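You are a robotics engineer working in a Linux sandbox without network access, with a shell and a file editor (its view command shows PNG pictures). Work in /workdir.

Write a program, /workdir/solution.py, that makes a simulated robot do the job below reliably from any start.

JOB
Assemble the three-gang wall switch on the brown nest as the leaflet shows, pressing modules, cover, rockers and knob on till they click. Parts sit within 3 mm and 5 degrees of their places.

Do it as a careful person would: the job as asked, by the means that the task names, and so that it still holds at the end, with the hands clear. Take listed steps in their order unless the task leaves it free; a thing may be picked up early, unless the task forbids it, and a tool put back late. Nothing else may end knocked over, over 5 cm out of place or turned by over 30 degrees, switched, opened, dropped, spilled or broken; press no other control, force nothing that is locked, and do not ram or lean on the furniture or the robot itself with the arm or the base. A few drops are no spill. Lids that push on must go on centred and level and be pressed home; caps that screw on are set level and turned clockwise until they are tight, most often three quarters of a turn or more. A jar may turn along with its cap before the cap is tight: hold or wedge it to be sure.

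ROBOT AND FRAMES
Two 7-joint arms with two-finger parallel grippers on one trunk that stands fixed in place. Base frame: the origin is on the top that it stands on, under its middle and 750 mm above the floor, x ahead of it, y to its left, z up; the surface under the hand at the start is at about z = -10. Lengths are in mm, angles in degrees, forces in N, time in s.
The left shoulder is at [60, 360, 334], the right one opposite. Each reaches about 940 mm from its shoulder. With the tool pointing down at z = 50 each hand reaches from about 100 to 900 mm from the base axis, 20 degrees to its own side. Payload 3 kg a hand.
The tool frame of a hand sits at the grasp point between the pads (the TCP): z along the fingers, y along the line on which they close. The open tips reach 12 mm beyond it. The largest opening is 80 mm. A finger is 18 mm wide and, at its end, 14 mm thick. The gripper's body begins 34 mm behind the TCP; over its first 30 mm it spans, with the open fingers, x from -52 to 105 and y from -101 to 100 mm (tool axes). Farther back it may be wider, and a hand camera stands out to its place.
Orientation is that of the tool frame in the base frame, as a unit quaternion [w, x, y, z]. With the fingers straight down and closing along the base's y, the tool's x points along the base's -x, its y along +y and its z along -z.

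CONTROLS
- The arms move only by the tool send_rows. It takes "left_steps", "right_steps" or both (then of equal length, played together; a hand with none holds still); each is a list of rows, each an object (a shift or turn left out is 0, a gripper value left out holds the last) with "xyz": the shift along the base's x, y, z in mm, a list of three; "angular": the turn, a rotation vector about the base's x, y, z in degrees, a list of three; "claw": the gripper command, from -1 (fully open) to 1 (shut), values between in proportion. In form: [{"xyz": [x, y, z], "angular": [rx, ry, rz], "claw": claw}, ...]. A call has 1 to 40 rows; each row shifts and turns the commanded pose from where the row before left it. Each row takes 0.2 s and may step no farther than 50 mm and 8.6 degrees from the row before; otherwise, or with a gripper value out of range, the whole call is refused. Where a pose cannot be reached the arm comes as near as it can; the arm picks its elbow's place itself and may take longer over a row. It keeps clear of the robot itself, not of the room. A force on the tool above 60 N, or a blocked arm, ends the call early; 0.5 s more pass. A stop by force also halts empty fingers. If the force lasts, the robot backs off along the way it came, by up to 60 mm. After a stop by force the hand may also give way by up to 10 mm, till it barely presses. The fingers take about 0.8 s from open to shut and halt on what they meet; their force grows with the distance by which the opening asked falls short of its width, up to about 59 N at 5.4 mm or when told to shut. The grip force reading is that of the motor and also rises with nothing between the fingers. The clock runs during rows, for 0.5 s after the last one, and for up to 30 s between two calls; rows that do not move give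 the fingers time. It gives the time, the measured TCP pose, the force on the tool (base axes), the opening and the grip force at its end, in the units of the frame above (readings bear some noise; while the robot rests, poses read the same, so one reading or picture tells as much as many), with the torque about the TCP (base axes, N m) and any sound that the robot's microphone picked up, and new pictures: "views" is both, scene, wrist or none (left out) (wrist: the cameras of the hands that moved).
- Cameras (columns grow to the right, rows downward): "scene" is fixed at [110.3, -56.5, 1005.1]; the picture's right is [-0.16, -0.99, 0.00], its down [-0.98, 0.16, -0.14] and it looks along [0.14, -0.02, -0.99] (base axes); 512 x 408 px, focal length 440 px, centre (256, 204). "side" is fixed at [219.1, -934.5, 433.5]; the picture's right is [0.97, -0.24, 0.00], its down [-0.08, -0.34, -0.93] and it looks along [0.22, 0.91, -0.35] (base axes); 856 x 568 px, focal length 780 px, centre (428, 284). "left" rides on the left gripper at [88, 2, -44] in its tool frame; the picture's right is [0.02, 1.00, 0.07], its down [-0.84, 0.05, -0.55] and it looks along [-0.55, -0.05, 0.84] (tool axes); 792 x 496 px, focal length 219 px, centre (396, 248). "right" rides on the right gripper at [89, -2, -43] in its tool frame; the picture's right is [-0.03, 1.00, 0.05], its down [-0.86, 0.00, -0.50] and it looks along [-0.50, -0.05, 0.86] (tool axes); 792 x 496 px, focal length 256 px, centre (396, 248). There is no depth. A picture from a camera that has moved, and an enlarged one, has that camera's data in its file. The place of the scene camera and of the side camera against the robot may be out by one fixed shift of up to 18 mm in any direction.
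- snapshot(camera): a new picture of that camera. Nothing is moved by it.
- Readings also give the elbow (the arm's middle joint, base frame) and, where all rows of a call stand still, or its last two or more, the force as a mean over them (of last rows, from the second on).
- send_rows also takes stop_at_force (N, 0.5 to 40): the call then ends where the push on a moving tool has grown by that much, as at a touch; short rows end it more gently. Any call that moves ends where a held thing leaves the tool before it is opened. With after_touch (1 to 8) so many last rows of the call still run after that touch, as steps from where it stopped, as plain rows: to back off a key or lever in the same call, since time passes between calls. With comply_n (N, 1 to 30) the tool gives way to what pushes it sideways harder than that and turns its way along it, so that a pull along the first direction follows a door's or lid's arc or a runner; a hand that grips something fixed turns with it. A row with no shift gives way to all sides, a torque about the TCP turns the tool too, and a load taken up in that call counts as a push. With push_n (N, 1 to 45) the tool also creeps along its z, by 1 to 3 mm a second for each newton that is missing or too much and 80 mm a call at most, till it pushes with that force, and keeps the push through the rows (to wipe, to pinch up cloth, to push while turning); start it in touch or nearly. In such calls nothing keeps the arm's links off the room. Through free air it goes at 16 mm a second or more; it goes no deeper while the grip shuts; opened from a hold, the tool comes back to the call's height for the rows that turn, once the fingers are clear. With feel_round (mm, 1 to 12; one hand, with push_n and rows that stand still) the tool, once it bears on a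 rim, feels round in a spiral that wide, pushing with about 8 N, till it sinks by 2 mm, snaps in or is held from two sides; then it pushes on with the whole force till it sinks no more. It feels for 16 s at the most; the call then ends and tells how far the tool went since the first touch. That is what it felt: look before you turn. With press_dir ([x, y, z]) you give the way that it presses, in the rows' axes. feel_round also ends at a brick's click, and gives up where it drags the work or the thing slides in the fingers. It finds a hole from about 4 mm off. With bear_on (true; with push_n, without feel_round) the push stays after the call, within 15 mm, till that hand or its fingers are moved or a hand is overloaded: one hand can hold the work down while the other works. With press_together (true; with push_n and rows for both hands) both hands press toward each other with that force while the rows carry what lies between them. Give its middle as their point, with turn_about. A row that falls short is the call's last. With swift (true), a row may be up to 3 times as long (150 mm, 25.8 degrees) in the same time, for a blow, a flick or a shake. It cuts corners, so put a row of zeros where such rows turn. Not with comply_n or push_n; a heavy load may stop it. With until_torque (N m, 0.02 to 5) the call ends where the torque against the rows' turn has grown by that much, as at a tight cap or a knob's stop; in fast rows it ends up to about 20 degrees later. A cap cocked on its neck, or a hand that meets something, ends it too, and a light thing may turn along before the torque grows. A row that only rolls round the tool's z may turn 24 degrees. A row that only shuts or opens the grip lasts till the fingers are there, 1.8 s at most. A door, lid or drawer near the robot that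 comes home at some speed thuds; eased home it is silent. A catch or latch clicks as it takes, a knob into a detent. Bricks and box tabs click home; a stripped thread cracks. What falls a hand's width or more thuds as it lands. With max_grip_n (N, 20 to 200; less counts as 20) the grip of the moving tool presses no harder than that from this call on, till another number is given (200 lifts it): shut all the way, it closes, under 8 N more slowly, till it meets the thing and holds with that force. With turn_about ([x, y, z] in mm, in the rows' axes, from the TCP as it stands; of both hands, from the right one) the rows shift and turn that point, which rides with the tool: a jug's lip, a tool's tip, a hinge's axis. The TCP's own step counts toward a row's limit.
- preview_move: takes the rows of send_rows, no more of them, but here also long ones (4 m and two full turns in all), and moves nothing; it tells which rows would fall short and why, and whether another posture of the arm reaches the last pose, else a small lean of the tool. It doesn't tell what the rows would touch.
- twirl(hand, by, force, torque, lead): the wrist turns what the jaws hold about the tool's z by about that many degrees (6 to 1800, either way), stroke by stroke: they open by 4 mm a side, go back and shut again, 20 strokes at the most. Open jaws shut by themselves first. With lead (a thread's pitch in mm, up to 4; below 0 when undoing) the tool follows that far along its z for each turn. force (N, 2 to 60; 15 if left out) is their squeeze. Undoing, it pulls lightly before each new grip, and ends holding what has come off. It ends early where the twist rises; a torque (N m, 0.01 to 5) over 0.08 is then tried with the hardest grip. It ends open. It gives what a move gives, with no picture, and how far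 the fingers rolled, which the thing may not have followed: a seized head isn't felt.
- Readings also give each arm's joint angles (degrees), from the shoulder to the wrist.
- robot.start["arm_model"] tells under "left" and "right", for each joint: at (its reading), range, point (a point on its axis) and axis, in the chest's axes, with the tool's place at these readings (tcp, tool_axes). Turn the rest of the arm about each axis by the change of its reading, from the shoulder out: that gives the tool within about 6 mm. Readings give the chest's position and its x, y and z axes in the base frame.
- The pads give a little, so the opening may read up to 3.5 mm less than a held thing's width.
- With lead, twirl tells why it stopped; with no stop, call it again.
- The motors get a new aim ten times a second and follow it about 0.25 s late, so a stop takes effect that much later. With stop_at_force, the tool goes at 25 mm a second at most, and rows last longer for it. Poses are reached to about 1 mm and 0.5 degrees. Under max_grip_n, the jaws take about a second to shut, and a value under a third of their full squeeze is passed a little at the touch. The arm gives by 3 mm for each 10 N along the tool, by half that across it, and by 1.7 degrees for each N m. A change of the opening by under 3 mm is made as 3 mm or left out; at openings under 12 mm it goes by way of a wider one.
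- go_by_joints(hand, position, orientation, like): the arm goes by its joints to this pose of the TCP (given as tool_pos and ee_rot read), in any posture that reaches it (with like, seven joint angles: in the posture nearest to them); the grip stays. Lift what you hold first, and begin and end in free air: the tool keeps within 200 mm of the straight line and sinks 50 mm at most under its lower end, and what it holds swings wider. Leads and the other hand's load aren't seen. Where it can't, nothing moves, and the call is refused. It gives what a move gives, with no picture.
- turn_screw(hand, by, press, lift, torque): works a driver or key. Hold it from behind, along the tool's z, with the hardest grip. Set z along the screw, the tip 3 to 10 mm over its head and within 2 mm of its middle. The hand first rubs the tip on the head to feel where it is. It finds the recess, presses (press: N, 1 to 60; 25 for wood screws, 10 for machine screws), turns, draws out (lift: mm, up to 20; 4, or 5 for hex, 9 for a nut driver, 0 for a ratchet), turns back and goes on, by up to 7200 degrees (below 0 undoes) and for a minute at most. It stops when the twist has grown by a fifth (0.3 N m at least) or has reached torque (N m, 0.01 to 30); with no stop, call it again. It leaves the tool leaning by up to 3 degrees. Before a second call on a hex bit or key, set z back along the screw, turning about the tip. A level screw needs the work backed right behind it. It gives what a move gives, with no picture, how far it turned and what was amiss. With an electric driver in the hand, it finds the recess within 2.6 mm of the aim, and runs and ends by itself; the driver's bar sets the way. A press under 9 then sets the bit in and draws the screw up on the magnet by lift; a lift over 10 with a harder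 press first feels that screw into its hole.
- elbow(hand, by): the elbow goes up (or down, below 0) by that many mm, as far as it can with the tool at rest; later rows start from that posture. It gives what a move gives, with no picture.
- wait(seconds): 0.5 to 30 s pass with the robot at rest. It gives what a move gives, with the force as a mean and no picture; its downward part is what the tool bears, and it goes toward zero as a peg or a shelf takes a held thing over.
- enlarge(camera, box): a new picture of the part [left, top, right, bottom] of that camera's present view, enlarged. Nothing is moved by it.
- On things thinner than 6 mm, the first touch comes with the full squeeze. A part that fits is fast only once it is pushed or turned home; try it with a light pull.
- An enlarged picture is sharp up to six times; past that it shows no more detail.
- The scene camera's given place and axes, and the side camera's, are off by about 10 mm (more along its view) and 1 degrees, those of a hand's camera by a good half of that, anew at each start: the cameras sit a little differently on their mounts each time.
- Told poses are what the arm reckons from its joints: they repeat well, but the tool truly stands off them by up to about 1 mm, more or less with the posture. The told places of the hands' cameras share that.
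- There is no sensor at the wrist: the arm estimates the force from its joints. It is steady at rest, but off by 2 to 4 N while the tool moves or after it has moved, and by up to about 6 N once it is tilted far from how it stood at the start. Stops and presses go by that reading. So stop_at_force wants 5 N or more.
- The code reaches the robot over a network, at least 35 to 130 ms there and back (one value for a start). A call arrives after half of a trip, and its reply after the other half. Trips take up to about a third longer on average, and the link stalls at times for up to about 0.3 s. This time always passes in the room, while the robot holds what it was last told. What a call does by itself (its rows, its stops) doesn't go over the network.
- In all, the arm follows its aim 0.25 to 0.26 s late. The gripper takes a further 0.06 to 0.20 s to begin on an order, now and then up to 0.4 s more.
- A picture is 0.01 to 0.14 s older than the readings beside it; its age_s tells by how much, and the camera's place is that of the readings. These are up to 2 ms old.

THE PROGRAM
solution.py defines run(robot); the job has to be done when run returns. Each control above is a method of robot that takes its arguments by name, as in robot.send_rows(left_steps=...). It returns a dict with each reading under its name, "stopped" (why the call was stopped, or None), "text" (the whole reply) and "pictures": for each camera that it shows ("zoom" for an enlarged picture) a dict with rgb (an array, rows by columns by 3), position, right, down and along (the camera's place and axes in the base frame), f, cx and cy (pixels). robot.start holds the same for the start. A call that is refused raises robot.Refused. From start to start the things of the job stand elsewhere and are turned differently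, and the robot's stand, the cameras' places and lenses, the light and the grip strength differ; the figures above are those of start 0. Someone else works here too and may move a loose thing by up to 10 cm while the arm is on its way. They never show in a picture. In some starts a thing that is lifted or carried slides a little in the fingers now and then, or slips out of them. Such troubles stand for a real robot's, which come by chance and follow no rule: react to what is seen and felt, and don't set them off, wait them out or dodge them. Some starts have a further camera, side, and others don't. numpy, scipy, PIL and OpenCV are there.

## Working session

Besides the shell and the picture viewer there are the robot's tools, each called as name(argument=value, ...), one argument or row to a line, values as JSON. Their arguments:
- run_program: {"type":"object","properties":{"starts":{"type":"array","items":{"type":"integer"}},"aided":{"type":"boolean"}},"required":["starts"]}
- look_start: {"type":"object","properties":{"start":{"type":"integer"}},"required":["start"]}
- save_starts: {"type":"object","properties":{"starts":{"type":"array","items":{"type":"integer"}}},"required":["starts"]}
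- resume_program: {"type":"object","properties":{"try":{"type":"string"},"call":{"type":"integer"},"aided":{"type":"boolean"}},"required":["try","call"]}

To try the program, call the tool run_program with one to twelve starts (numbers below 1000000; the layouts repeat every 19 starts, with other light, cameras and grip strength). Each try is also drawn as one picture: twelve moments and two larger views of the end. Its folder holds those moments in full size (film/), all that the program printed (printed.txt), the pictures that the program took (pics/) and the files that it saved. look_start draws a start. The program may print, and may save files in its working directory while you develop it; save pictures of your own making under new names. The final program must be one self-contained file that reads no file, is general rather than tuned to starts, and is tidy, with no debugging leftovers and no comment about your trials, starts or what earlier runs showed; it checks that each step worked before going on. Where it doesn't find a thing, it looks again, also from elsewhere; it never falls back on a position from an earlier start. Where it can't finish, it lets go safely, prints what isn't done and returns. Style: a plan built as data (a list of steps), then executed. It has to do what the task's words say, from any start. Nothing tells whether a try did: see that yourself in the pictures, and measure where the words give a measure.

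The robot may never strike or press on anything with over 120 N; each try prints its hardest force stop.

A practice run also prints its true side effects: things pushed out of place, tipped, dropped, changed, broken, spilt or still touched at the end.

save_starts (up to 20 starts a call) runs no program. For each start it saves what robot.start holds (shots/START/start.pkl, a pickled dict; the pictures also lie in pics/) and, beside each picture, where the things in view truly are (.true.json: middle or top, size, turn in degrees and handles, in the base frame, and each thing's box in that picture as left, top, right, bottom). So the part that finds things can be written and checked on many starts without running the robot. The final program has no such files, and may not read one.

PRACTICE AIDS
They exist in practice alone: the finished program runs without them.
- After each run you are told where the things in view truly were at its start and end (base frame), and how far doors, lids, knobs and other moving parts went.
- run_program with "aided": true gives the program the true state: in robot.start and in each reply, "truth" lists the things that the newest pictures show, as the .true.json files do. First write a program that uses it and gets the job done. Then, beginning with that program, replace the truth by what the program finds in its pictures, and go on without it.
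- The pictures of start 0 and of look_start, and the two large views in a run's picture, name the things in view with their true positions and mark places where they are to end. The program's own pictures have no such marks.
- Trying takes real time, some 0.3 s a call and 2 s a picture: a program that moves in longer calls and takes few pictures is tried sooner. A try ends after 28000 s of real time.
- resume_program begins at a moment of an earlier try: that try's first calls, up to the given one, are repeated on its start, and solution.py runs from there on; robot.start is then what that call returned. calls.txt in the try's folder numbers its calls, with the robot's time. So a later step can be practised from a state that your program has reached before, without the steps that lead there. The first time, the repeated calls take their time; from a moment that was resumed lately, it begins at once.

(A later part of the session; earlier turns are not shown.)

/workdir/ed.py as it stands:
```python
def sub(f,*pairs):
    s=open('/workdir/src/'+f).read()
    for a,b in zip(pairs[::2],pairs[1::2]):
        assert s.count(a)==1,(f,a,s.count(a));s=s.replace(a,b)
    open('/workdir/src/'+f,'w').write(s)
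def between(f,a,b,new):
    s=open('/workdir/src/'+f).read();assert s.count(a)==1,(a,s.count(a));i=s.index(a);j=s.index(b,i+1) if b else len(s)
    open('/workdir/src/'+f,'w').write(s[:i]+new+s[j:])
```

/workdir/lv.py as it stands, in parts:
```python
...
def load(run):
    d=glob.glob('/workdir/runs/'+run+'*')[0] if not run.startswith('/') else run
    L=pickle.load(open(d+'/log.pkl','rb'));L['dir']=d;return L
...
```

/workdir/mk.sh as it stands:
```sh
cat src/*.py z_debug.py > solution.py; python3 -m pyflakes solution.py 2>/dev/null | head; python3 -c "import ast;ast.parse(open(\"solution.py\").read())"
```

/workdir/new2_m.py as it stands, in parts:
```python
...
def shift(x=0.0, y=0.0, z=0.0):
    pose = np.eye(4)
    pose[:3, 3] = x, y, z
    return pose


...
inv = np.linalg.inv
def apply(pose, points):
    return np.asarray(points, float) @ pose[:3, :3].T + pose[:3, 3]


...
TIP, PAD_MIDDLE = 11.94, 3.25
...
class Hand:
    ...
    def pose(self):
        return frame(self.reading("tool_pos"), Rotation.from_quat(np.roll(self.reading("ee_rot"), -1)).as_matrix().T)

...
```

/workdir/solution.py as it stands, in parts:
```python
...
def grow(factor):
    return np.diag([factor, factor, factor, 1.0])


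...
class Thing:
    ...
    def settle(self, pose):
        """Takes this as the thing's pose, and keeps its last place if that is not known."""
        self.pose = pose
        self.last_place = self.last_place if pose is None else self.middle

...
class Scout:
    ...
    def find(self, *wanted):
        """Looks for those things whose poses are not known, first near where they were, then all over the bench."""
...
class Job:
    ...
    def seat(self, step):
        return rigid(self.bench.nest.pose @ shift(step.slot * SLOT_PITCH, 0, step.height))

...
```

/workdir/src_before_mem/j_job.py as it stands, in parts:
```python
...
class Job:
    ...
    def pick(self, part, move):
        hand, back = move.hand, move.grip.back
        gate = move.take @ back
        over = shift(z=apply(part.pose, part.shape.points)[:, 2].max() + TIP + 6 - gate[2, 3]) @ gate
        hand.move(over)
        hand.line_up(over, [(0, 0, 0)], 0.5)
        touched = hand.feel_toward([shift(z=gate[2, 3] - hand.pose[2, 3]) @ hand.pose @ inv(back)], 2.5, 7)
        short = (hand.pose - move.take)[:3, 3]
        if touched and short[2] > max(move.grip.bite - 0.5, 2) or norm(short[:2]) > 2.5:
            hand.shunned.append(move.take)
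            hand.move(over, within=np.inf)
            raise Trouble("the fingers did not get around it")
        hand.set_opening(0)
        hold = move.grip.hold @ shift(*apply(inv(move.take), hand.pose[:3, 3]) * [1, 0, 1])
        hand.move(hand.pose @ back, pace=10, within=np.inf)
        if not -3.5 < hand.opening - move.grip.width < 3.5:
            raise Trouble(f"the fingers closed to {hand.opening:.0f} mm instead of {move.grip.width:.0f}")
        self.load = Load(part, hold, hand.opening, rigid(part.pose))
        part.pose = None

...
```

```bash
cd /workdir && cat > e1.py <<'E'
from ed import *
sub('j_job.py','''        over = shift(z=apply(part.pose, part.shape.points)[:, 2].max() + TIP + 6 - gate[2, 3]) @ gate
''','''        up = ([0, 0, 1] - gate[2, 1] * gate[:3, 1]) / (1 - gate[2, 1] ** 2)  # along the pads, per mm of height
        over = shift(*up * (apply(part.pose, part.shape.points)[:, 2].max() + TIP + 6 - gate[2, 3])) @ gate
''','''[shift(z=gate[2, 3] - hand.pose[2, 3]) @ hand.pose @ inv(back)]''','''[shift(*up * (gate[2, 3] - hand.pose[2, 3])) @ hand.pose @ inv(back)]''')
E
python3 e1.py; awk 'length>120{print FILENAME":"FNR}' src/*.py; sh mk.sh; OMP_NUM_THREADS=1 timeout 500 python3 sim.py 2 14 2>&1 | tail -4 | cut -c1-220
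for r in 063_start57 063_start63 064_start58; do echo == $r; grep -B7 -A3 "not where it was" runs/$r/debug.txt | sed -E 's/ +/ /g' | cut -c1-150; done
```

```text
2 gri:R2 dim:R4 hea:L3 lig:L~9,R3 cov:R2 red:L1 whi:L1 kno:L0 shun0 hops66
14 gri:L2 dim:R~23,R~8,L1[20s] hea:L~25,R~12,L6[34s] lig:L~25,L~19,L4[20s] cov:L3 red:R~7,L6[16s] whi:R~7,L2[9s] kno:R21[24s] shun1 hops236
== 063_start57
 645 go_b l 0 t795 [272.0, -238.1, 150.5] F [3.1, -2.5, 1.8] w 11.8 q [ 52 34 10 100 41 63 27] 
 645 go_b l 0 t796 [159.6, -266.5, 44.0] F [1.4, -2.1, 1.9] w 11.8 q [59 47 13 98 48 56 46] 
 646 send l 2 t797 [159.3, -266.6, 45.0] F [1.8, -1.8, 1.5] w 11.8 
 646 MOVE knob left seat cost 3.3 w20 take [ 159.2 -266.8 6.2] yaw11 tilt48 put [347.8 -78.4 53. ] yaw6 tilt48
 646 send l 2 t798 [159.3, -266.6, 45.0] F [1.7, -1.8, 1.5] w 25.9 
 647 LOGERR judge TypeError("unsupported operand type(s) for -: 'float' and 'NoneType'")
 647 LOGERR judge TypeError("unsupported operand type(s) for -: 'float' and 'NoneType'")
 647 PRINT knob: it is not where it was; trying again
 648 send l 2 t800 [159.2, -266.6, 45.0] F [1.8, -1.8, 1.5] w 28.8 
 648 send l 2 t801 [159.4, -266.2, 64.3] F [2.7, -0.9, 0.6] w 28.8 
 649 go_b l 0 t803 [238.1, -273.9, 121.4] F [2.5, -2.3, 3.1] w 28.8 q [54 48 13 83 32 75 49] 
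== 063_start63
 382 go_b r 0 t430 [317.0, 110.3, 76.7] F [0.2, -0.4, -0.3] w 9.2 q [ 63 24 -2 130 2 27 10] 
 383 go_b r 0 t432 [349.9, 182.0, 46.2] F [-0.5, 1.7, 0.4] w 9.2 q [ 65 37 -3 111 3 32 49] 
 383 send r 2 t433 [350.7, 182.4, 46.5] F [-0.6, 1.1, 0.6] w 9.2 
 383 MOVE cover frame right seat cost 1.9 w18 take [350.2 182.1 8.3] yaw11 tilt0 put [241.8 4.4 44. ] yaw89 tilt0
 384 send r 2 t434 [350.7, 182.5, 46.5] F [-0.5, 1.1, 0.5] w 24.1 
 384 LOGERR judge TypeError("unsupported operand type(s) for -: 'float' and 'NoneType'")
 385 LOGERR judge TypeError("unsupported operand type(s) for -: 'float' and 'NoneType'")
 385 PRINT cover frame: it is not where it was; trying again
 385 send r 2 t436 [350.7, 182.5, 46.5] F [-0.6, 1.1, 0.5] w 27.0 
 385 send r 2 t436 [350.3, 182.0, 66.0] F [-1.2, 1.7, -0.4] w 27.0 
 386 go_b r 0 t438 [383.7, 140.5, 147.6] F [0.8, 0.3, -0.1] w 27.0 q [ 47 32 4 100 22 69 39] 
== 064_start58
 655 565M DONE white rocker
 657 565M go_b l 0 t774 [244.5, 85.1, 97.8] F [0.6, -1.0, 0.4] w 12.6 q [ 96 -4 -43 168 -11 15 3] 
 658 565M send l 3 t776 [243.9, 84.7, 42.3] F [-1.1, -0.2, 0.2] w 12.6 
 658 565M MOVE knob left seat cost 0.4 w20 take [244.2 85. 4.8] yaw-60 tilt-0 put [333.7 42.6 51.2] yaw-87 tilt-0
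 658 565M send l 2 t777 [243.9, 84.8, 42.3] F [-1.3, -0.3, 0.1] w 25.8 
 659 565M LOGERR judge TypeError("unsupported operand type(s) for -: 'float' and 'NoneType'")
 660 565M LOGERR judge TypeError("unsupported operand type(s) for -: 'float' and 'NoneType'")
 660 565M PRINT knob: it is not where it was; trying again
 660 565M send l 2 t778 [243.9, 84.8, 42.3] F [-1.0, -0.3, 0.2] w 28.6 
 660 565M send l 2 t779 [243.7, 84.6, 62.6] F [0.8, -1.3, -1.0] w 28.6 
 662 565M go_b l 0 t782 [241.8, 59.2, 93.9] F [-0.6, -1.3, -0.7] w 28.6 q [ 41 3 15 157 27 33 2] 
```

```bash
cd /workdir && for r in 063_start57 063_start63 064_start58; do grep -A30 "not where it was" runs/$r/debug.txt | grep -m1 CONFIRM | cut -c1-120; done; awk '$2>249 && $2<262' runs/063_start67/calls.txt
```

```text
 651 CONFIRM knob 0.85 [ 198.2 -201.3   -9.3] yaw12.4 tilt0.0 -> [ 198.2 -201.3   -9.3] yaw12.4 tilt0.0
 388 CONFIRM cover frame 0.72 [381.9  93.3  -9.6] yaw12.5 tilt0.0 -> [381.9  93.3  -9.6] yaw12.5 tilt0.0
 665 565M CONFIRM knob 0.84 [186.9 113.6  -8.1] yaw11.2 tilt0.0 -> [186.9 113.6  -8.1] yaw11.2 tilt0.0
217 249.7 s go_by_joints
218 250.9 s go_by_joints
219 252.4 s send_rows
220 254.7 s send_rows
221 256.2 s send_rows
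222 257.4 s send_rows
223 258.3 s send_rows
224 260.2 s go_by_joints
```

resume_program(
  try="063_start67",
  call=223,
)

```text
start 67: the program crashed; ended at 258 s after 0 calls; force stops 0; side effects: none; picture: runs/065_start67/film.png
truly, at the start (base frame, mm): grid frame middle [261.0, 87.0, 8.0], turned -92.0 degrees; heater switch module middle [406.0, -258.0, 4.0], turned -28.0 degrees; dimmer module middle [288.0, -179.0, 4.0], turned 41.0 degrees; light switch module middle [241.0, -71.0, 4.0], turned 96.0 degrees; cover frame middle [168.0, 20.0, -1.0], turned -130.0 degrees; white rocker middle [366.0, -421.0, -2.0], turned 62.0 degrees; red rocker middle [290.0, -350.0, -2.0], turned -8.0 degrees; dimmer knob middle [121.0, -151.0, 0.0], turned -142.0 degrees; boxed wall switch middle [642.0, -512.0, 90.0], turned -148.0 degrees; boxed wall switch middle [643.0, -514.0, 51.0], turned -151.0 degrees; boxed wall switch middle [644.0, -515.0, 13.0], turned -154.0 degrees; switch leaflet middle [568.0, -142.0, 132.0], turned -96.0 degrees; switch bench bin middle [600.0, 278.0, 24.0], turned -89.0 degrees; strip leaflet middle [946.0, -131.0, 132.0], turned 81.0 degrees
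truly, at the end (base frame, mm): grid frame middle [314.0, -85.0, 29.0], turned -93.0 degrees; heater switch module middle [406.0, -258.0, 4.0], turned -28.0 degrees; dimmer module middle [278.0, 146.0, 11.0], turned 87.0 degrees; light switch module middle [241.0, -71.0, 4.0], turned 96.0 degrees; cover frame middle [168.0, 20.0, -1.0], turned -130.0 degrees; white rocker middle [366.0, -421.0, -2.0], turned 62.0 degrees; red rocker middle [290.0, -350.0, -2.0], turned -8.0 degrees; dimmer knob middle [121.0, -151.0, 0.0], turned -142.0 degrees; switch bench bin middle [600.0, 278.0, 24.0], turned -89.0 degrees; switch leaflet middle [568.0, -142.0, 132.0], turned -96.0 degrees
Traceback (most recent call last):
  File "solution.py", line 2231, in run
    b=_J[0].bench;_SUM.append('%dMB'%_peak());_PICS.seek(0)
      ~~^^^
IndexError: list index out of range
```

```bash
cd /workdir && tail -5 runs/065_start67/debug.txt; cat > z_resume.py <<'E'

_run2=run
def run(robot):
    pics={}
    for side in('left','right'): pics.update(robot.snapshot(camera=side)['pictures'])
    robot.start['pictures']=pics
    _run2(robot)
E
cat src/*.py z_debug.py z_resume.py > solution.py
```

```text
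  File "solution.py", line 954, in __init__
    self.lens = start["pictures"][side]
                ~~~~~~~~~~~~~~~~~^^^^^^
KeyError: 'left'
```

resume_program(
  try="063_start67",
  call=223,
)

```text
start 67: the program ran to its end; ended at 592 s after 297 calls; force stops 0; side effects: none; picture: runs/066_start67/film.png
truly, at the start (base frame, mm): grid frame middle [261.0, 87.0, 8.0], turned -92.0 degrees; heater switch module middle [406.0, -258.0, 4.0], turned -28.0 degrees; dimmer module middle [288.0, -179.0, 4.0], turned 41.0 degrees; light switch module middle [241.0, -71.0, 4.0], turned 96.0 degrees; cover frame middle [168.0, 20.0, -1.0], turned -130.0 degrees; white rocker middle [366.0, -421.0, -2.0], turned 62.0 degrees; red rocker middle [290.0, -350.0, -2.0], turned -8.0 degrees; dimmer knob middle [121.0, -151.0, 0.0], turned -142.0 degrees; boxed wall switch middle [642.0, -512.0, 90.0], turned -148.0 degrees; boxed wall switch middle [643.0, -514.0, 51.0], turned -151.0 degrees; boxed wall switch middle [644.0, -515.0, 13.0], turned -154.0 degrees; switch leaflet middle [568.0, -142.0, 132.0], turned -96.0 degrees; switch bench bin middle [600.0, 278.0, 24.0], turned -89.0 degrees; strip leaflet middle [946.0, -131.0, 132.0], turned 81.0 degrees
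truly, at the end (base frame, mm): grid frame middle [314.0, -85.0, 29.0], turned -93.0 degrees; heater switch module middle [406.0, -258.0, 4.0], turned -28.0 degrees; dimmer module middle [278.0, 146.0, 11.0], turned 87.0 degrees; light switch module middle [241.0, -71.0, 4.0], turned 96.0 degrees; cover frame middle [168.0, 20.0, -1.0], turned -130.0 degrees; white rocker middle [366.0, -421.0, -2.0], turned 62.0 degrees; red rocker middle [290.0, -350.0, -2.0], turned -8.0 degrees; dimmer knob middle [121.0, -151.0, 0.0], turned -142.0 degrees
hdl wkr !Stopped because the grid frame was not found. Not fitted: cover frame, grid frame, dimmer module, heater module, light module, red rocker, knob, white 317MB | 317 s
```

```bash
cd /workdir && cat >> z_resume.py <<'E'
_need=Job.need
def _need2(j,t):
    if t.name=='grid frame' and t.pose is None:
        t.settle(j.seat(j.plan[0])@grow(j.bench.size))
        j.bench.stand.pose=_pk.load(open('/workdir/runs/063_start67/log.pkl','rb'))['stand']
        j.scout.find(j.bench.things['nest'])
        d=j.bench.things['dimmer module'];d.last_place=np.array([290.,110,0]);j.scout.find(d)
        globals()['STAND_TOP']=1000
    _need(j,t)
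Job.need=_need2
E
cat src/*.py z_debug.py z_resume.py > solution.py
```

```text
(no output)
```

resume_program(
  try="063_start67",
  call=223,
)

```text
start 67: the program ran to its end; ended at 1036 s after 620 calls; force stops 0; side effects: none; picture: runs/067_start67/film.png
truly, at the start (base frame, mm): grid frame middle [261.0, 87.0, 8.0], turned -92.0 degrees; heater switch module middle [406.0, -258.0, 4.0], turned -28.0 degrees; dimmer module middle [288.0, -179.0, 4.0], turned 41.0 degrees; light switch module middle [241.0, -71.0, 4.0], turned 96.0 degrees; cover frame middle [168.0, 20.0, -1.0], turned -130.0 degrees; white rocker middle [366.0, -421.0, -2.0], turned 62.0 degrees; red rocker middle [290.0, -350.0, -2.0], turned -8.0 degrees; dimmer knob middle [121.0, -151.0, 0.0], turned -142.0 degrees; boxed wall switch middle [642.0, -512.0, 90.0], turned -148.0 degrees; boxed wall switch middle [643.0, -514.0, 51.0], turned -151.0 degrees; boxed wall switch middle [644.0, -515.0, 13.0], turned -154.0 degrees; switch leaflet middle [568.0, -142.0, 132.0], turned -96.0 degrees; switch bench bin middle [600.0, 278.0, 24.0], turned -89.0 degrees; strip leaflet middle [946.0, -131.0, 132.0], turned 81.0 degrees
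truly, at the end (base frame, mm): grid frame middle [313.0, -85.0, 29.0], turned -92.0 degrees; heater switch module middle [315.0, -63.0, 27.0], turned 88.0 degrees; dimmer module middle [314.0, -85.0, 32.0], turned 88.0 degrees; light switch module middle [313.0, -107.0, 27.0], turned -93.0 degrees; cover frame middle [313.0, -85.0, 33.0], turned -92.0 degrees; white rocker middle [315.0, -63.0, 40.0], turned 88.0 degrees; red rocker middle [313.0, -107.0, 40.0], turned -93.0 degrees; dimmer knob middle [314.0, -85.0, 48.0], turned -146.0 degrees
hdl wkr table -6.5 size 0.960 dimm:R snap6 ligh:R~ ligh:L snap16 heat:R snap10 cove:R snap15 red :L snap37 whit:R snap41 knob:L snap15 326MB | 635 s
```

```bash
cd /workdir && cat src/*.py > solution.py && python3 -c "import ast;ast.parse(open('solution.py').read())" && grep -n -i -E "open\(|truth|pickle|debug|trial|layout|\bstarts?\b|earlier|todo|print\(" solution.py | cut -c1-160; awk 'length>120' solution.py | wc -l; md5sum solution.py; wc -l solution.py
```

```text
910:        self.robot, self.readings, self.clicks = robot, dict(robot.start), 0
948:        start = link.readings
949:        self.chain = Chain(start["arm_model"][side], frame(start["chest position"], start["chest axes"]))
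954:        self.lens = start["pictures"][side]
1033:            for start, goal in itertools.pairwise(postures):
1034:                if not self.hop(start, goal, stride):
1038:    def hop(self, start, goal, stride):
1043:        span, middle, tool = np.abs(goal - start).max(), (start + goal) / 2, self.chain.tool_at(goal)
1053:            return self.hop(start, middle, stride) and self.hop(middle, goal, stride)
1308:    def way(self, hand, start, pose, above, tips, lift=0):
1330:        ups, random = self.ladder(hand, start, lift), np.random.default_rng(0)
1334:            easy = [((each[0] + each[2]).clip(-99, 99), -20, 0, 130, 0, 70, each[6]) for each in (start, goal)]
1335:            others = random.normal((start + goal + sum(np.array(easy))) / 4, 25, (30, 7))
1510:                                  + 20 * any(apart(rigid(rest), earlier) < 35 for earlier in self.tried[part]))
1916:                    print(f"The {part.name} sits in its place, but no click was heard.")
1927:                print(f"{part.name}: {trouble}; trying again")
2160:        print(f"Stopped because {trouble}. Not fitted: {', '.join(left)}.")
0
259d139a11b4ddb0ca8242af37e28750  solution.py
2163 solution.py
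```

run_program(
  starts=[1009,2021,3011,4002,5011,6021,7010],
)

```text
start 1009: the program ran to its end; ended at 719 s after 602 calls; force stops 0; side effects: none; picture: runs/068_start1009/film.png
truly, at the start (base frame, mm): grid frame middle [235.0, 166.0, 7.0], turned -95.0 degrees; light switch module middle [464.0, -96.0, 4.0], turned -48.0 degrees; dimmer module middle [440.0, -320.0, 4.0], turned 154.0 degrees; heater switch module middle [383.0, -50.0, 4.0], turned 165.0 degrees; cover frame middle [375.0, 156.0, -2.0], turned 9.0 degrees; white rocker middle [220.0, -210.0, -3.0], turned 159.0 degrees; red rocker middle [160.0, -57.0, -3.0], turned 92.0 degrees; dimmer knob middle [204.0, -92.0, 0.0], turned 69.0 degrees; boxed wall switch middle [650.0, -406.0, 88.0], turned -41.0 degrees; switch leaflet middle [601.0, 22.0, 117.0], turned -87.0 degrees; boxed wall switch middle [651.0, -405.0, 50.0], turned -44.0 degrees; boxed wall switch middle [652.0, -403.0, 12.0], turned -47.0 degrees; switch bench bin middle [533.0, 394.0, 23.0], turned -43.0 degrees; strip leaflet middle [932.0, 72.0, 117.0], turned 89.0 degrees
truly, at the end (base frame, mm): grid frame middle [304.0, 5.0, 28.0], turned -87.0 degrees; light switch module middle [303.0, 27.0, 26.0], turned 93.0 degrees; dimmer module middle [304.0, 5.0, 32.0], turned -87.0 degrees; heater switch module middle [305.0, -17.0, 26.0], turned -88.0 degrees; cover frame middle [304.0, 5.0, 32.0], turned 93.0 degrees; white rocker middle [303.0, 27.0, 40.0], turned 93.0 degrees; red rocker middle [305.0, -17.0, 40.0], turned 92.0 degrees; dimmer knob middle [304.0, 5.0, 48.0], turned 72.0 degrees
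dimmer module: stopped in row 7 (right hand): the held thing left the tool; the commanded pose is now the measured one; trying again

start 2021: the program ran to its end; ended at 851 s after 675 calls; force stops 0; side effects: none; picture: runs/068_start2021/film.png
truly, at the start (base frame, mm): grid frame middle [284.0, 61.0, 13.0], turned -96.0 degrees; light switch module middle [420.0, -28.0, 9.0], turned 10.0 degrees; dimmer module middle [332.0, -298.0, 9.0], turned -157.0 degrees; heater switch module middle [220.0, -386.0, 9.0], turned -112.0 degrees; cover frame middle [416.0, 76.0, 4.0], turned -65.0 degrees; white rocker middle [239.0, -259.0, 3.0], turned -86.0 degrees; red rocker middle [296.0, -445.0, 3.0], turned 115.0 degrees; dimmer knob middle [151.0, -204.0, 5.0], turned 14.0 degrees; switch leaflet middle [615.0, -136.0, 140.0], turned -94.0 degrees; boxed wall switch middle [564.0, -558.0, 91.0], turned -145.0 degrees; boxed wall switch middle [565.0, -559.0, 54.0], turned -148.0 degrees; boxed wall switch middle [566.0, -561.0, 17.0], turned -151.0 degrees; switch bench bin middle [661.0, 272.0, 29.0], turned -79.0 degrees
truly, at the end (base frame, mm): grid frame middle [326.0, -114.0, 34.0], turned -96.0 degrees; light switch module middle [328.0, -92.0, 32.0], turned 84.0 degrees; dimmer module middle [326.0, -114.0, 37.0], turned -96.0 degrees; heater switch module middle [323.0, -136.0, 32.0], turned -96.0 degrees; cover frame middle [326.0, -114.0, 38.0], turned -96.0 degrees; white rocker middle [328.0, -92.0, 45.0], turned -96.0 degrees; red rocker middle [323.0, -136.0, 45.0], turned -97.0 degrees; dimmer knob middle [326.0, -115.0, 53.0], turned 13.0 degrees; boxed wall switch middle [564.0, -558.0, 91.0], turned -145.0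 degrees
heater module: it is not where it was; trying again

start 3011: the program ran to its end; ended at 718 s after 605 calls; force stops 0; side effects: none; picture: runs/068_start3011/film.png
truly, at the start (base frame, mm): grid frame middle [270.0, 188.0, 9.0], turned -84.0 degrees; light switch module middle [134.0, -180.0, 5.0], turned 86.0 degrees; dimmer module middle [312.0, -180.0, 5.0], turned 7.0 degrees; heater switch module middle [502.0, -274.0, 5.0], turned -20.0 degrees; cover frame middle [388.0, 194.0, 0.0], turned -44.0 degrees; white rocker middle [281.0, -294.0, -1.0], turned 62.0 degrees; red rocker middle [270.0, 2.0, -1.0], turned 164.0 degrees; dimmer knob middle [375.0, -79.0, 1.0], turned 3.0 degrees; switch bench bin middle [582.0, 433.0, 24.0], turned -29.0 degrees; switch leaflet middle [649.0, 56.0, 117.0], turned -81.0 degrees; boxed wall switch middle [688.0, -254.0, 91.0], turned -87.0 degrees; boxed wall switch middle [690.0, -254.0, 52.0], turned -90.0 degrees; boxed wall switch middle [692.0, -254.0, 14.0], turned -93.0 degrees; switch bench bin middle [600.0, 658.0, 24.0], turned -80.0 degrees
truly, at the end (base frame, mm): grid frame middle [349.0, 26.0, 30.0], turned -83.0 degrees; light switch module middle [347.0, 48.0, 28.0], turned 97.0 degrees; dimmer module middle [349.0, 26.0, 33.0], turned -84.0 degrees; heater switch module middle [352.0, 4.0, 28.0], turned -83.0 degrees; cover frame middle [349.0, 26.0, 34.0], turned -83.0 degrees; white rocker middle [347.0, 48.0, 41.0], turned 97.0 degrees; red rocker middle [352.0, 4.0, 41.0], turned 97.0 degrees; dimmer knob middle [349.0, 26.0, 49.0], turned 12.0 degrees
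cover frame: it is not where it was; trying again

start 4002: the program ran to its end; ended at 718 s after 589 calls; force stops 0; side effects: none; picture: runs/068_start4002/film.png
truly, at the start (base frame, mm): grid frame middle [312.0, 143.0, 11.0], turned -87.0 degrees; light switch module middle [268.0, -245.0, 7.0], turned -146.0 degrees; dimmer module middle [387.0, -261.0, 7.0], turned -38.0 degrees; heater switch module middle [443.0, -171.0, 7.0], turned 106.0 degrees; cover frame middle [471.0, 226.0, 2.0], turned -130.0 degrees; white rocker middle [298.0, 57.0, 1.0], turned -93.0 degrees; red rocker middle [332.0, -341.0, 1.0], turned 174.0 degrees; dimmer knob middle [454.0, 89.0, 3.0], turned 5.0 degrees; switch bench bin middle [707.0, 286.0, 27.0], turned -80.0 degrees; boxed wall switch middle [620.0, -396.0, 86.0], turned -95.0 degrees; switch leaflet middle [652.0, -57.0, 136.0], turned -92.0 degrees; boxed wall switch middle [622.0, -397.0, 50.0], turned -98.0 degrees; boxed wall switch middle [624.0, -397.0, 15.0], turned -101.0 degrees; switch bench bin middle [692.0, 525.0, 27.0], turned -119.0 degrees
truly, at the end (base frame, mm): grid frame middle [365.0, -37.0, 31.0], turned -95.0 degrees; light switch module middle [367.0, -16.0, 29.0], turned 85.0 degrees; dimmer module middle [365.0, -37.0, 34.0], turned -95.0 degrees; heater switch module middle [363.0, -58.0, 29.0], turned -96.0 degrees; cover frame middle [365.0, -37.0, 34.0], turned -95.0 degrees; white rocker middle [367.0, -16.0, 42.0], turned -95.0 degrees; red rocker middle [363.0, -58.0, 42.0], turned 84.0 degrees; dimmer knob middle [365.0, -37.0, 49.0], turned 6.0 degrees

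start 5011: the program ran to its end; ended at 1401 s after 955 calls; force stops 0; side effects: none; picture: runs/068_start5011/film.png
truly, at the start (base frame, mm): grid frame middle [252.0, -121.0, 13.0], turned -96.0 degrees; light switch module middle [212.0, -237.0, 9.0], turned -31.0 degrees; dimmer module middle [365.0, -656.0, 9.0], turned -161.0 degrees; heater switch module middle [151.0, -248.0, 9.0], turned -72.0 degrees; cover frame middle [113.0, -145.0, 4.0], turned 3.0 degrees; white rocker middle [117.0, -494.0, 3.0], turned -118.0 degrees; red rocker middle [162.0, -645.0, 3.0], turned -83.0 degrees; dimmer knob middle [159.0, -398.0, 5.0], turned 67.0 degrees; switch bench bin middle [614.0, 93.0, 28.0], turned -73.0 degrees; switch leaflet middle [440.0, -354.0, 128.0], turned -105.0 degrees; boxed wall switch middle [528.0, -678.0, 97.0], turned -120.0 degrees; boxed wall switch middle [530.0, -679.0, 58.0], turned -123.0 degrees
truly, at the end (base frame, mm): grid frame middle [294.0, -297.0, 34.0], turned -96.0 degrees; light switch module middle [296.0, -274.0, 32.0], turned -96.0 degrees; dimmer module middle [294.0, -297.0, 37.0], turned 84.0 degrees; heater switch module middle [292.0, -319.0, 32.0], turned 84.0 degrees; cover frame middle [294.0, -297.0, 38.0], turned 84.0 degrees; white rocker middle [296.0, -274.0, 45.0], turned 84.0 degrees; red rocker middle [292.0, -319.0, 45.0], turned -96.0 degrees; dimmer knob middle [294.0, -296.0, 53.0], turned -121.0 degrees; boxed wall switch middle [528.0, -678.0, 97.0], turned -120.0 degrees; boxed wall switch middle [530.0, -679.0, 58.0], turned -123.0 degrees; switch leaflet middle [440.0, -355.0, 128.0], turned -105.0 degrees
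red rocker: it is not where it was; trying again
knob: stopped in row 4 (right hand): the arm was blocked (arm near the robot's body); the commanded pose is now the measured one; trying again

start 6021: the program ran to its end; ended at 736 s after 629 calls; force stops 0; side effects: none; picture: runs/068_start6021/film.png
truly, at the start (base frame, mm): grid frame middle [286.0, 111.0, 10.0], turned -83.0 degrees; light switch module middle [365.0, 130.0, 6.0], turned -55.0 degrees; dimmer module middle [286.0, -187.0, 6.0], turned 53.0 degrees; heater switch module middle [432.0, -192.0, 6.0], turned 160.0 degrees; cover frame middle [420.0, 245.0, 1.0], turned 153.0 degrees; white rocker middle [525.0, -59.0, 0.0], turned -12.0 degrees; red rocker middle [460.0, -34.0, 0.0], turned 139.0 degrees; dimmer knob middle [525.0, -216.0, 3.0], turned -172.0 degrees; switch leaflet middle [654.0, -61.0, 121.0], turned -90.0 degrees; boxed wall switch middle [670.0, -354.0, 90.0], turned -117.0 degrees; boxed wall switch middle [672.0, -355.0, 53.0], turned -120.0 degrees; switch bench bin middle [645.0, 392.0, 26.0], turned -92.0 degrees; boxed wall switch middle [674.0, -356.0, 15.0], turned -123.0 degrees
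truly, at the end (base frame, mm): grid frame middle [365.0, -51.0, 30.0], turned -83.0 degrees; light switch module middle [363.0, -30.0, 28.0], turned 97.0 degrees; dimmer module middle [366.0, -51.0, 34.0], turned -83.0 degrees; heater switch module middle [368.0, -73.0, 28.0], turned -83.0 degrees; cover frame middle [365.0, -51.0, 34.0], turned 97.0 degrees; white rocker middle [363.0, -30.0, 42.0], turned 98.0 degrees; red rocker middle [368.0, -73.0, 42.0], turned 97.0 degrees; dimmer knob middle [366.0, -51.0, 49.0], turned -160.0 degrees

start 7010: the program ran to its end; ended at 786 s after 654 calls; force stops 0; side effects: none; picture: runs/068_start7010/film.png
truly, at the start (base frame, mm): grid frame middle [281.0, 49.0, 5.0], turned -90.0 degrees; light switch module middle [324.0, -378.0, 1.0], turned 157.0 degrees; dimmer module middle [458.0, -177.0, 1.0], turned -32.0 degrees; heater switch module middle [333.0, -246.0, 1.0], turned -55.0 degrees; cover frame middle [417.0, 107.0, -4.0], turned -7.0 degrees; white rocker middle [145.0, -155.0, -5.0], turned -143.0 degrees; red rocker middle [219.0, -107.0, -5.0], turned -178.0 degrees; dimmer knob middle [440.0, -253.0, -3.0], turned 93.0 degrees; switch leaflet middle [616.0, -176.0, 128.0], turned -93.0 degrees; switch bench bin middle [603.0, 285.0, 20.0], turned -34.0 degrees; boxed wall switch middle [642.0, -521.0, 90.0], turned -34.0 degrees; boxed wall switch middle [643.0, -519.0, 50.0], turned -37.0 degrees; strip leaflet middle [936.0, -106.0, 128.0], turned 84.0 degrees; boxed wall switch middle [644.0, -517.0, 10.0], turned -40.0 degrees
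truly, at the end (base frame, mm): grid frame middle [340.0, -121.0, 26.0], turned -91.0 degrees; light switch module middle [341.0, -99.0, 24.0], turned 89.0 degrees; dimmer module middle [341.0, -121.0, 29.0], turned 89.0 degrees; heater switch module middle [340.0, -143.0, 24.0], turned -91.0 degrees; cover frame middle [340.0, -121.0, 30.0], turned -91.0 degrees; white rocker middle [341.0, -99.0, 38.0], turned -91.0 degrees; red rocker middle [340.0, -143.0, 37.0], turned -91.0 degrees; dimmer knob middle [341.0, -122.0, 45.0], turned 101.0 degrees
dimmer module: it is not where it was; trying again
heater module: there is no way to carry it; trying again
light module: stopped (right hand): the held thing left the tool; the commanded pose is now the measured one; trying again
```

View /workdir/runs/068_start5011/film.png

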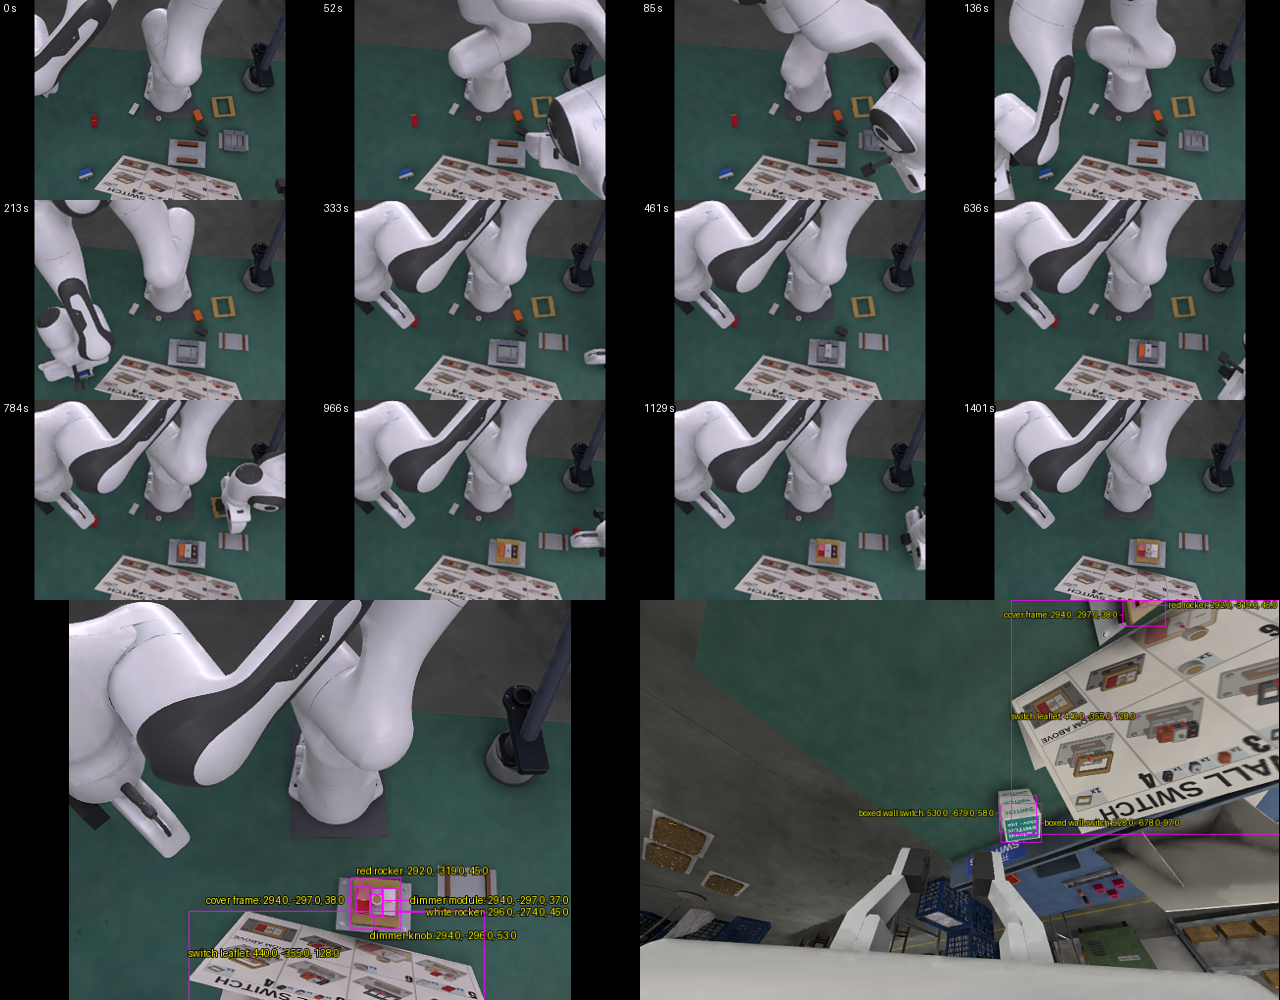

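run_program(
  starts=[19000,38001,57004,76006,95010,114015,133016],
)

```text
start 19000: the program ran to its end; ended at 770 s after 638 calls; force stops 0; side effects: none; picture: runs/069_start19000/film.png
truly, at the start (base frame, mm): grid frame middle [268.0, 83.0, 5.0], turned -84.0 degrees; light switch module middle [226.0, -328.0, 0.0], turned 81.0 degrees; dimmer module middle [471.0, -25.0, 1.0], turned -121.0 degrees; heater switch module middle [538.0, -270.0, 0.0], turned 139.0 degrees; cover frame middle [167.0, -153.0, -5.0], turned 119.0 degrees; white rocker middle [490.0, -249.0, -5.0], turned -18.0 degrees; red rocker middle [437.0, -72.0, -5.0], turned -44.0 degrees; dimmer knob middle [159.0, -267.0, -3.0], turned 29.0 degrees; switch leaflet middle [629.0, 33.0, 125.0], turned -82.0 degrees; boxed wall switch middle [651.0, -420.0, 88.0], turned -54.0 degrees; boxed wall switch middle [653.0, -419.0, 49.0], turned -57.0 degrees; boxed wall switch middle [654.0, -418.0, 10.0], turned -60.0 degrees; switch bench bin middle [625.0, 350.0, 20.0], turned -83.0 degrees; strip leaflet middle [936.0, 11.0, 125.0], turned 87.0 degrees
truly, at the end (base frame, mm): grid frame middle [345.0, -80.0, 24.0], turned -84.0 degrees; light switch module middle [344.0, -58.0, 22.0], turned 96.0 degrees; dimmer module middle [346.0, -80.0, 27.0], turned 96.0 degrees; heater switch module middle [348.0, -101.0, 22.0], turned -85.0 degrees; cover frame middle [345.0, -80.0, 28.0], turned 96.0 degrees; white rocker middle [344.0, -58.0, 35.0], turned -84.0 degrees; red rocker middle [348.0, -101.0, 35.0], turned -85.0 degrees; dimmer knob middle [346.0, -80.0, 43.0], turned -49.0 degrees

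start 38001: the program ran to its end; ended at 858 s after 697 calls; force stops 0; side effects: none; picture: runs/069_start38001/film.png
truly, at the start (base frame, mm): grid frame middle [264.0, 208.0, 6.0], turned -87.0 degrees; light switch module middle [301.0, -232.0, 2.0], turned -170.0 degrees; dimmer module middle [531.0, -249.0, 2.0], turned 7.0 degrees; heater switch module middle [172.0, -296.0, 2.0], turned -30.0 degrees; cover frame middle [174.0, 33.0, -3.0], turned -50.0 degrees; white rocker middle [270.0, -68.0, -4.0], turned -19.0 degrees; red rocker middle [108.0, -131.0, -4.0], turned -78.0 degrees; dimmer knob middle [438.0, -195.0, -2.0], turned 125.0 degrees; boxed wall switch middle [691.0, -330.0, 90.0], turned -129.0 degrees; boxed wall switch middle [693.0, -331.0, 50.0], turned -132.0 degrees; switch leaflet middle [569.0, 30.0, 123.0], turned -89.0 degrees; boxed wall switch middle [695.0, -332.0, 11.0], turned -135.0 degrees; switch bench bin middle [605.0, 427.0, 22.0], turned -71.0 degrees
truly, at the end (base frame, mm): grid frame middle [333.0, 42.0, 26.0], turned -87.0 degrees; light switch module middle [332.0, 63.0, 24.0], turned 94.0 degrees; dimmer module middle [333.0, 42.0, 29.0], turned 93.0 degrees; heater switch module middle [334.0, 20.0, 24.0], turned -87.0 degrees; cover frame middle [333.0, 42.0, 29.0], turned -87.0 degrees; white rocker middle [332.0, 63.0, 37.0], turned -86.0 degrees; red rocker middle [334.0, 20.0, 37.0], turned -87.0 degrees; dimmer knob middle [333.0, 42.0, 44.0], turned 75.0 degrees
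dimmer module: stopped in row 10 (right hand): the held thing left the tool; the commanded pose is now the measured one; trying again

start 57004: the program ran to its end; ended at 221 s after 196 calls; force stops 0; side effects: none; picture: runs/069_start57004/film.png
truly, at the start (base frame, mm): grid frame middle [267.0, 53.0, 14.0], turned -85.0 degrees; light switch module middle [86.0, -87.0, 10.0], turned -115.0 degrees; dimmer module middle [365.0, -9.0, 10.0], turned 1.0 degrees; heater switch module middle [379.0, -259.0, 10.0], turned 87.0 degrees; cover frame middle [387.0, 90.0, 4.0], turned 50.0 degrees; white rocker middle [434.0, -110.0, 4.0], turned -143.0 degrees; red rocker middle [178.0, -157.0, 4.0], turned 137.0 degrees; dimmer knob middle [299.0, -391.0, 6.0], turned 168.0 degrees; boxed wall switch middle [701.0, -418.0, 90.0], turned -140.0 degrees; boxed wall switch middle [702.0, -420.0, 54.0], turned -143.0 degrees; switch leaflet middle [629.0, -59.0, 132.0], turned -90.0 degrees; boxed wall switch middle [703.0, -422.0, 17.0], turned -146.0 degrees; switch bench bin middle [561.0, 278.0, 29.0], turned -140.0 degrees
truly, at the end (base frame, mm): grid frame middle [267.0, 53.0, 14.0], turned -85.0 degrees; light switch module middle [86.0, -87.0, 10.0], turned -115.0 degrees; dimmer module middle [365.0, -9.0, 10.0], turned 1.0 degrees; heater switch module middle [379.0, -259.0, 10.0], turned 87.0 degrees; cover frame middle [387.0, 90.0, 4.0], turned 50.0 degrees; white rocker middle [434.0, -110.0, 4.0], turned -143.0 degrees; red rocker middle [178.0, -157.0, 4.0], turned 137.0 degrees; dimmer knob middle [299.0, -391.0, 6.0], turned 168.0 degrees
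grid frame: the left hand finds no way out; trying again
grid frame: the left hand finds no way out; trying again
grid frame: the left hand finds no way out; trying again
grid frame: the left hand finds no way out; trying again
grid frame: the left hand finds no way out; trying again
grid frame: the left hand finds no way out; trying again
grid frame: the left hand finds no way out; trying again
grid frame: the left hand finds no way out; trying again
grid frame: the left hand finds no way out; trying again
grid frame: the left hand finds no way out; trying again
grid frame: the left hand finds no way out; trying again
grid frame: the left hand finds no way out; trying again
grid frame: the left hand finds no way out; trying again
grid frame: the left hand finds no way out; trying again
grid frame: the left hand finds no way out; trying again
grid frame: the left hand finds no way out; trying again
grid frame: the left hand finds no way out; trying again
grid frame: the left hand finds no way out; trying again
grid frame: the left hand finds no way out; trying again
grid frame: the left hand finds no way out; trying again
grid frame: the left hand finds no way out; trying again
grid frame: the left hand finds no way out; trying again
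grid frame: the left hand finds no way out; trying again
grid frame: the left hand finds no way out; trying again
Stopped because the grid frame could not be fitted. Not fitted: cover frame, grid frame, dimmer module, heater module, light module, red rocker, knob, white rocker.

start 76006: the program ran to its end; ended at 701 s after 598 calls; force stops 0; side effects: none; picture: runs/069_start76006/film.png
truly, at the start (base frame, mm): grid frame middle [207.0, 181.0, 5.0], turned -84.0 degrees; light switch module middle [180.0, -111.0, 1.0], turned -88.0 degrees; dimmer module middle [395.0, -204.0, 1.0], turned -23.0 degrees; heater switch module middle [249.0, -358.0, 1.0], turned 154.0 degrees; cover frame middle [356.0, 150.0, -4.0], turned -169.0 degrees; white rocker middle [307.0, -265.0, -5.0], turned 148.0 degrees; red rocker middle [79.0, -187.0, -5.0], turned 9.0 degrees; dimmer knob middle [172.0, 18.0, -3.0], turned -74.0 degrees; boxed wall switch middle [602.0, -418.0, 85.0], turned -112.0 degrees; boxed wall switch middle [604.0, -419.0, 47.0], turned -115.0 degrees; boxed wall switch middle [606.0, -419.0, 9.0], turned -118.0 degrees; switch leaflet middle [557.0, -55.0, 125.0], turned -93.0 degrees; strip bench bin middle [850.0, -376.0, 20.0], turned 106.0 degrees; switch bench bin middle [606.0, 342.0, 20.0], turned -100.0 degrees; strip leaflet middle [875.0, -44.0, 125.0], turned 93.0 degrees
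truly, at the end (base frame, mm): grid frame middle [274.0, 5.0, 26.0], turned -90.0 degrees; light switch module middle [274.0, 27.0, 24.0], turned 90.0 degrees; dimmer module middle [274.0, 5.0, 30.0], turned 90.0 degrees; heater switch module middle [274.0, -18.0, 24.0], turned 89.0 degrees; cover frame middle [274.0, 5.0, 30.0], turned -90.0 degrees; white rocker middle [274.0, 27.0, 38.0], turned 90.0 degrees; red rocker middle [274.0, -18.0, 38.0], turned 89.0 degrees; dimmer knob middle [274.0, 5.0, 46.0], turned -85.0 degrees

start 95010: the program ran to its end; ended at 878 s after 687 calls; force stops 1, the hardest at 94 N; side effects: none; picture: runs/069_start95010/film.png
truly, at the start (base frame, mm): grid frame middle [261.0, 87.0, 8.0], turned -92.0 degrees; heater switch module middle [406.0, -258.0, 4.0], turned -28.0 degrees; dimmer module middle [288.0, -179.0, 4.0], turned 41.0 degrees; light switch module middle [241.0, -71.0, 4.0], turned 96.0 degrees; cover frame middle [168.0, 20.0, -1.0], turned -130.0 degrees; white rocker middle [366.0, -421.0, -2.0], turned 62.0 degrees; red rocker middle [290.0, -350.0, -2.0], turned -8.0 degrees; dimmer knob middle [121.0, -151.0, 0.0], turned -142.0 degrees; switch leaflet middle [568.0, -142.0, 132.0], turned -96.0 degrees; boxed wall switch middle [642.0, -512.0, 90.0], turned -148.0 degrees; boxed wall switch middle [643.0, -514.0, 51.0], turned -151.0 degrees; boxed wall switch middle [644.0, -515.0, 13.0], turned -154.0 degrees; switch bench bin middle [600.0, 278.0, 24.0], turned -89.0 degrees
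truly, at the end (base frame, mm): grid frame middle [313.0, -85.0, 29.0], turned -93.0 degrees; heater switch module middle [315.0, -63.0, 27.0], turned 88.0 degrees; dimmer module middle [314.0, -85.0, 32.0], turned 87.0 degrees; light switch module middle [313.0, -107.0, 27.0], turned -93.0 degrees; cover frame middle [313.0, -85.0, 33.0], turned -93.0 degrees; white rocker middle [315.0, -63.0, 40.0], turned 88.0 degrees; red rocker middle [313.0, -107.0, 40.0], turned -93.0 degrees; dimmer knob middle [314.0, -85.0, 48.0], turned -139.0 degrees

start 114015: the program ran to its end; ended at 926 s after 760 calls; force stops 0; side effects: none; picture: runs/069_start114015/film.png
truly, at the start (base frame, mm): grid frame middle [192.0, 179.0, 6.0], turned -96.0 degrees; light switch module middle [156.0, -11.0, 3.0], turned -109.0 degrees; dimmer module middle [276.0, -81.0, 3.0], turned 109.0 degrees; heater switch module middle [239.0, -140.0, 3.0], turned 80.0 degrees; cover frame middle [354.0, 229.0, -3.0], turned 107.0 degrees; white rocker middle [386.0, 23.0, -4.0], turned 161.0 degrees; red rocker middle [371.0, -157.0, -4.0], turned -2.0 degrees; dimmer knob middle [280.0, -297.0, -1.0], turned 21.0 degrees; boxed wall switch middle [604.0, -372.0, 88.0], turned -121.0 degrees; switch leaflet middle [545.0, 74.0, 133.0], turned -87.0 degrees; boxed wall switch middle [606.0, -373.0, 49.0], turned -124.0 degrees; strip leaflet middle [867.0, 80.0, 133.0], turned 100.0 degrees; boxed wall switch middle [608.0, -374.0, 11.0], turned -127.0 degrees; strip bench bin middle [852.0, -323.0, 22.0], turned 120.0 degrees; switch bench bin middle [577.0, 430.0, 22.0], turned -73.0 degrees
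truly, at the end (base frame, mm): grid frame middle [265.0, 12.0, 28.0], turned -87.0 degrees; light switch module middle [264.0, 35.0, 26.0], turned 92.0 degrees; dimmer module middle [265.0, 13.0, 31.0], turned 92.0 degrees; heater switch module middle [266.0, -10.0, 27.0], turned -87.0 degrees; cover frame middle [265.0, 12.0, 32.0], turned 93.0 degrees; white rocker middle [264.0, 35.0, 40.0], turned 92.0 degrees; red rocker middle [266.0, -10.0, 41.0], turned 93.0 degrees; dimmer knob middle [265.0, 13.0, 48.0], turned 23.0 degrees
light module: it is not where it was; trying again

start 133016: the program ran to its end; ended at 770 s after 642 calls; force stops 0; side effects: none; picture: runs/069_start133016/film.png
truly, at the start (base frame, mm): grid frame middle [328.0, 93.0, 14.0], turned -97.0 degrees; light switch module middle [238.0, -301.0, 10.0], turned 24.0 degrees; dimmer module middle [452.0, -13.0, 10.0], turned -86.0 degrees; heater switch module middle [283.0, 15.0, 10.0], turned -5.0 degrees; cover frame middle [478.0, 102.0, 5.0], turned -142.0 degrees; white rocker middle [213.0, -120.0, 4.0], turned -172.0 degrees; red rocker middle [273.0, -67.0, 4.0], turned -102.0 degrees; dimmer knob middle [480.0, -126.0, 6.0], turned 43.0 degrees; switch bench bin middle [669.0, 278.0, 30.0], turned -99.0 degrees; switch leaflet middle [645.0, -90.0, 134.0], turned -93.0 degrees; boxed wall switch middle [579.0, -475.0, 88.0], turned -129.0 degrees; boxed wall switch middle [580.0, -476.0, 52.0], turned -132.0 degrees; switch bench bin middle [764.0, 499.0, 30.0], turned -86.0 degrees; boxed wall switch middle [582.0, -478.0, 17.0], turned -135.0 degrees
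truly, at the end (base frame, mm): grid frame middle [367.0, -83.0, 34.0], turned -97.0 degrees; light switch module middle [370.0, -61.0, 32.0], turned 83.0 degrees; dimmer module middle [367.0, -83.0, 37.0], turned -97.0 degrees; heater switch module middle [365.0, -104.0, 32.0], turned -97.0 degrees; cover frame middle [367.0, -83.0, 38.0], turned -97.0 degrees; white rocker middle [370.0, -61.0, 46.0], turned -97.0 degrees; red rocker middle [365.0, -104.0, 46.0], turned -97.0 degrees; dimmer knob middle [367.0, -83.0, 53.0], turned 43.0 degrees
heater module: there is no way to carry it; trying again
```

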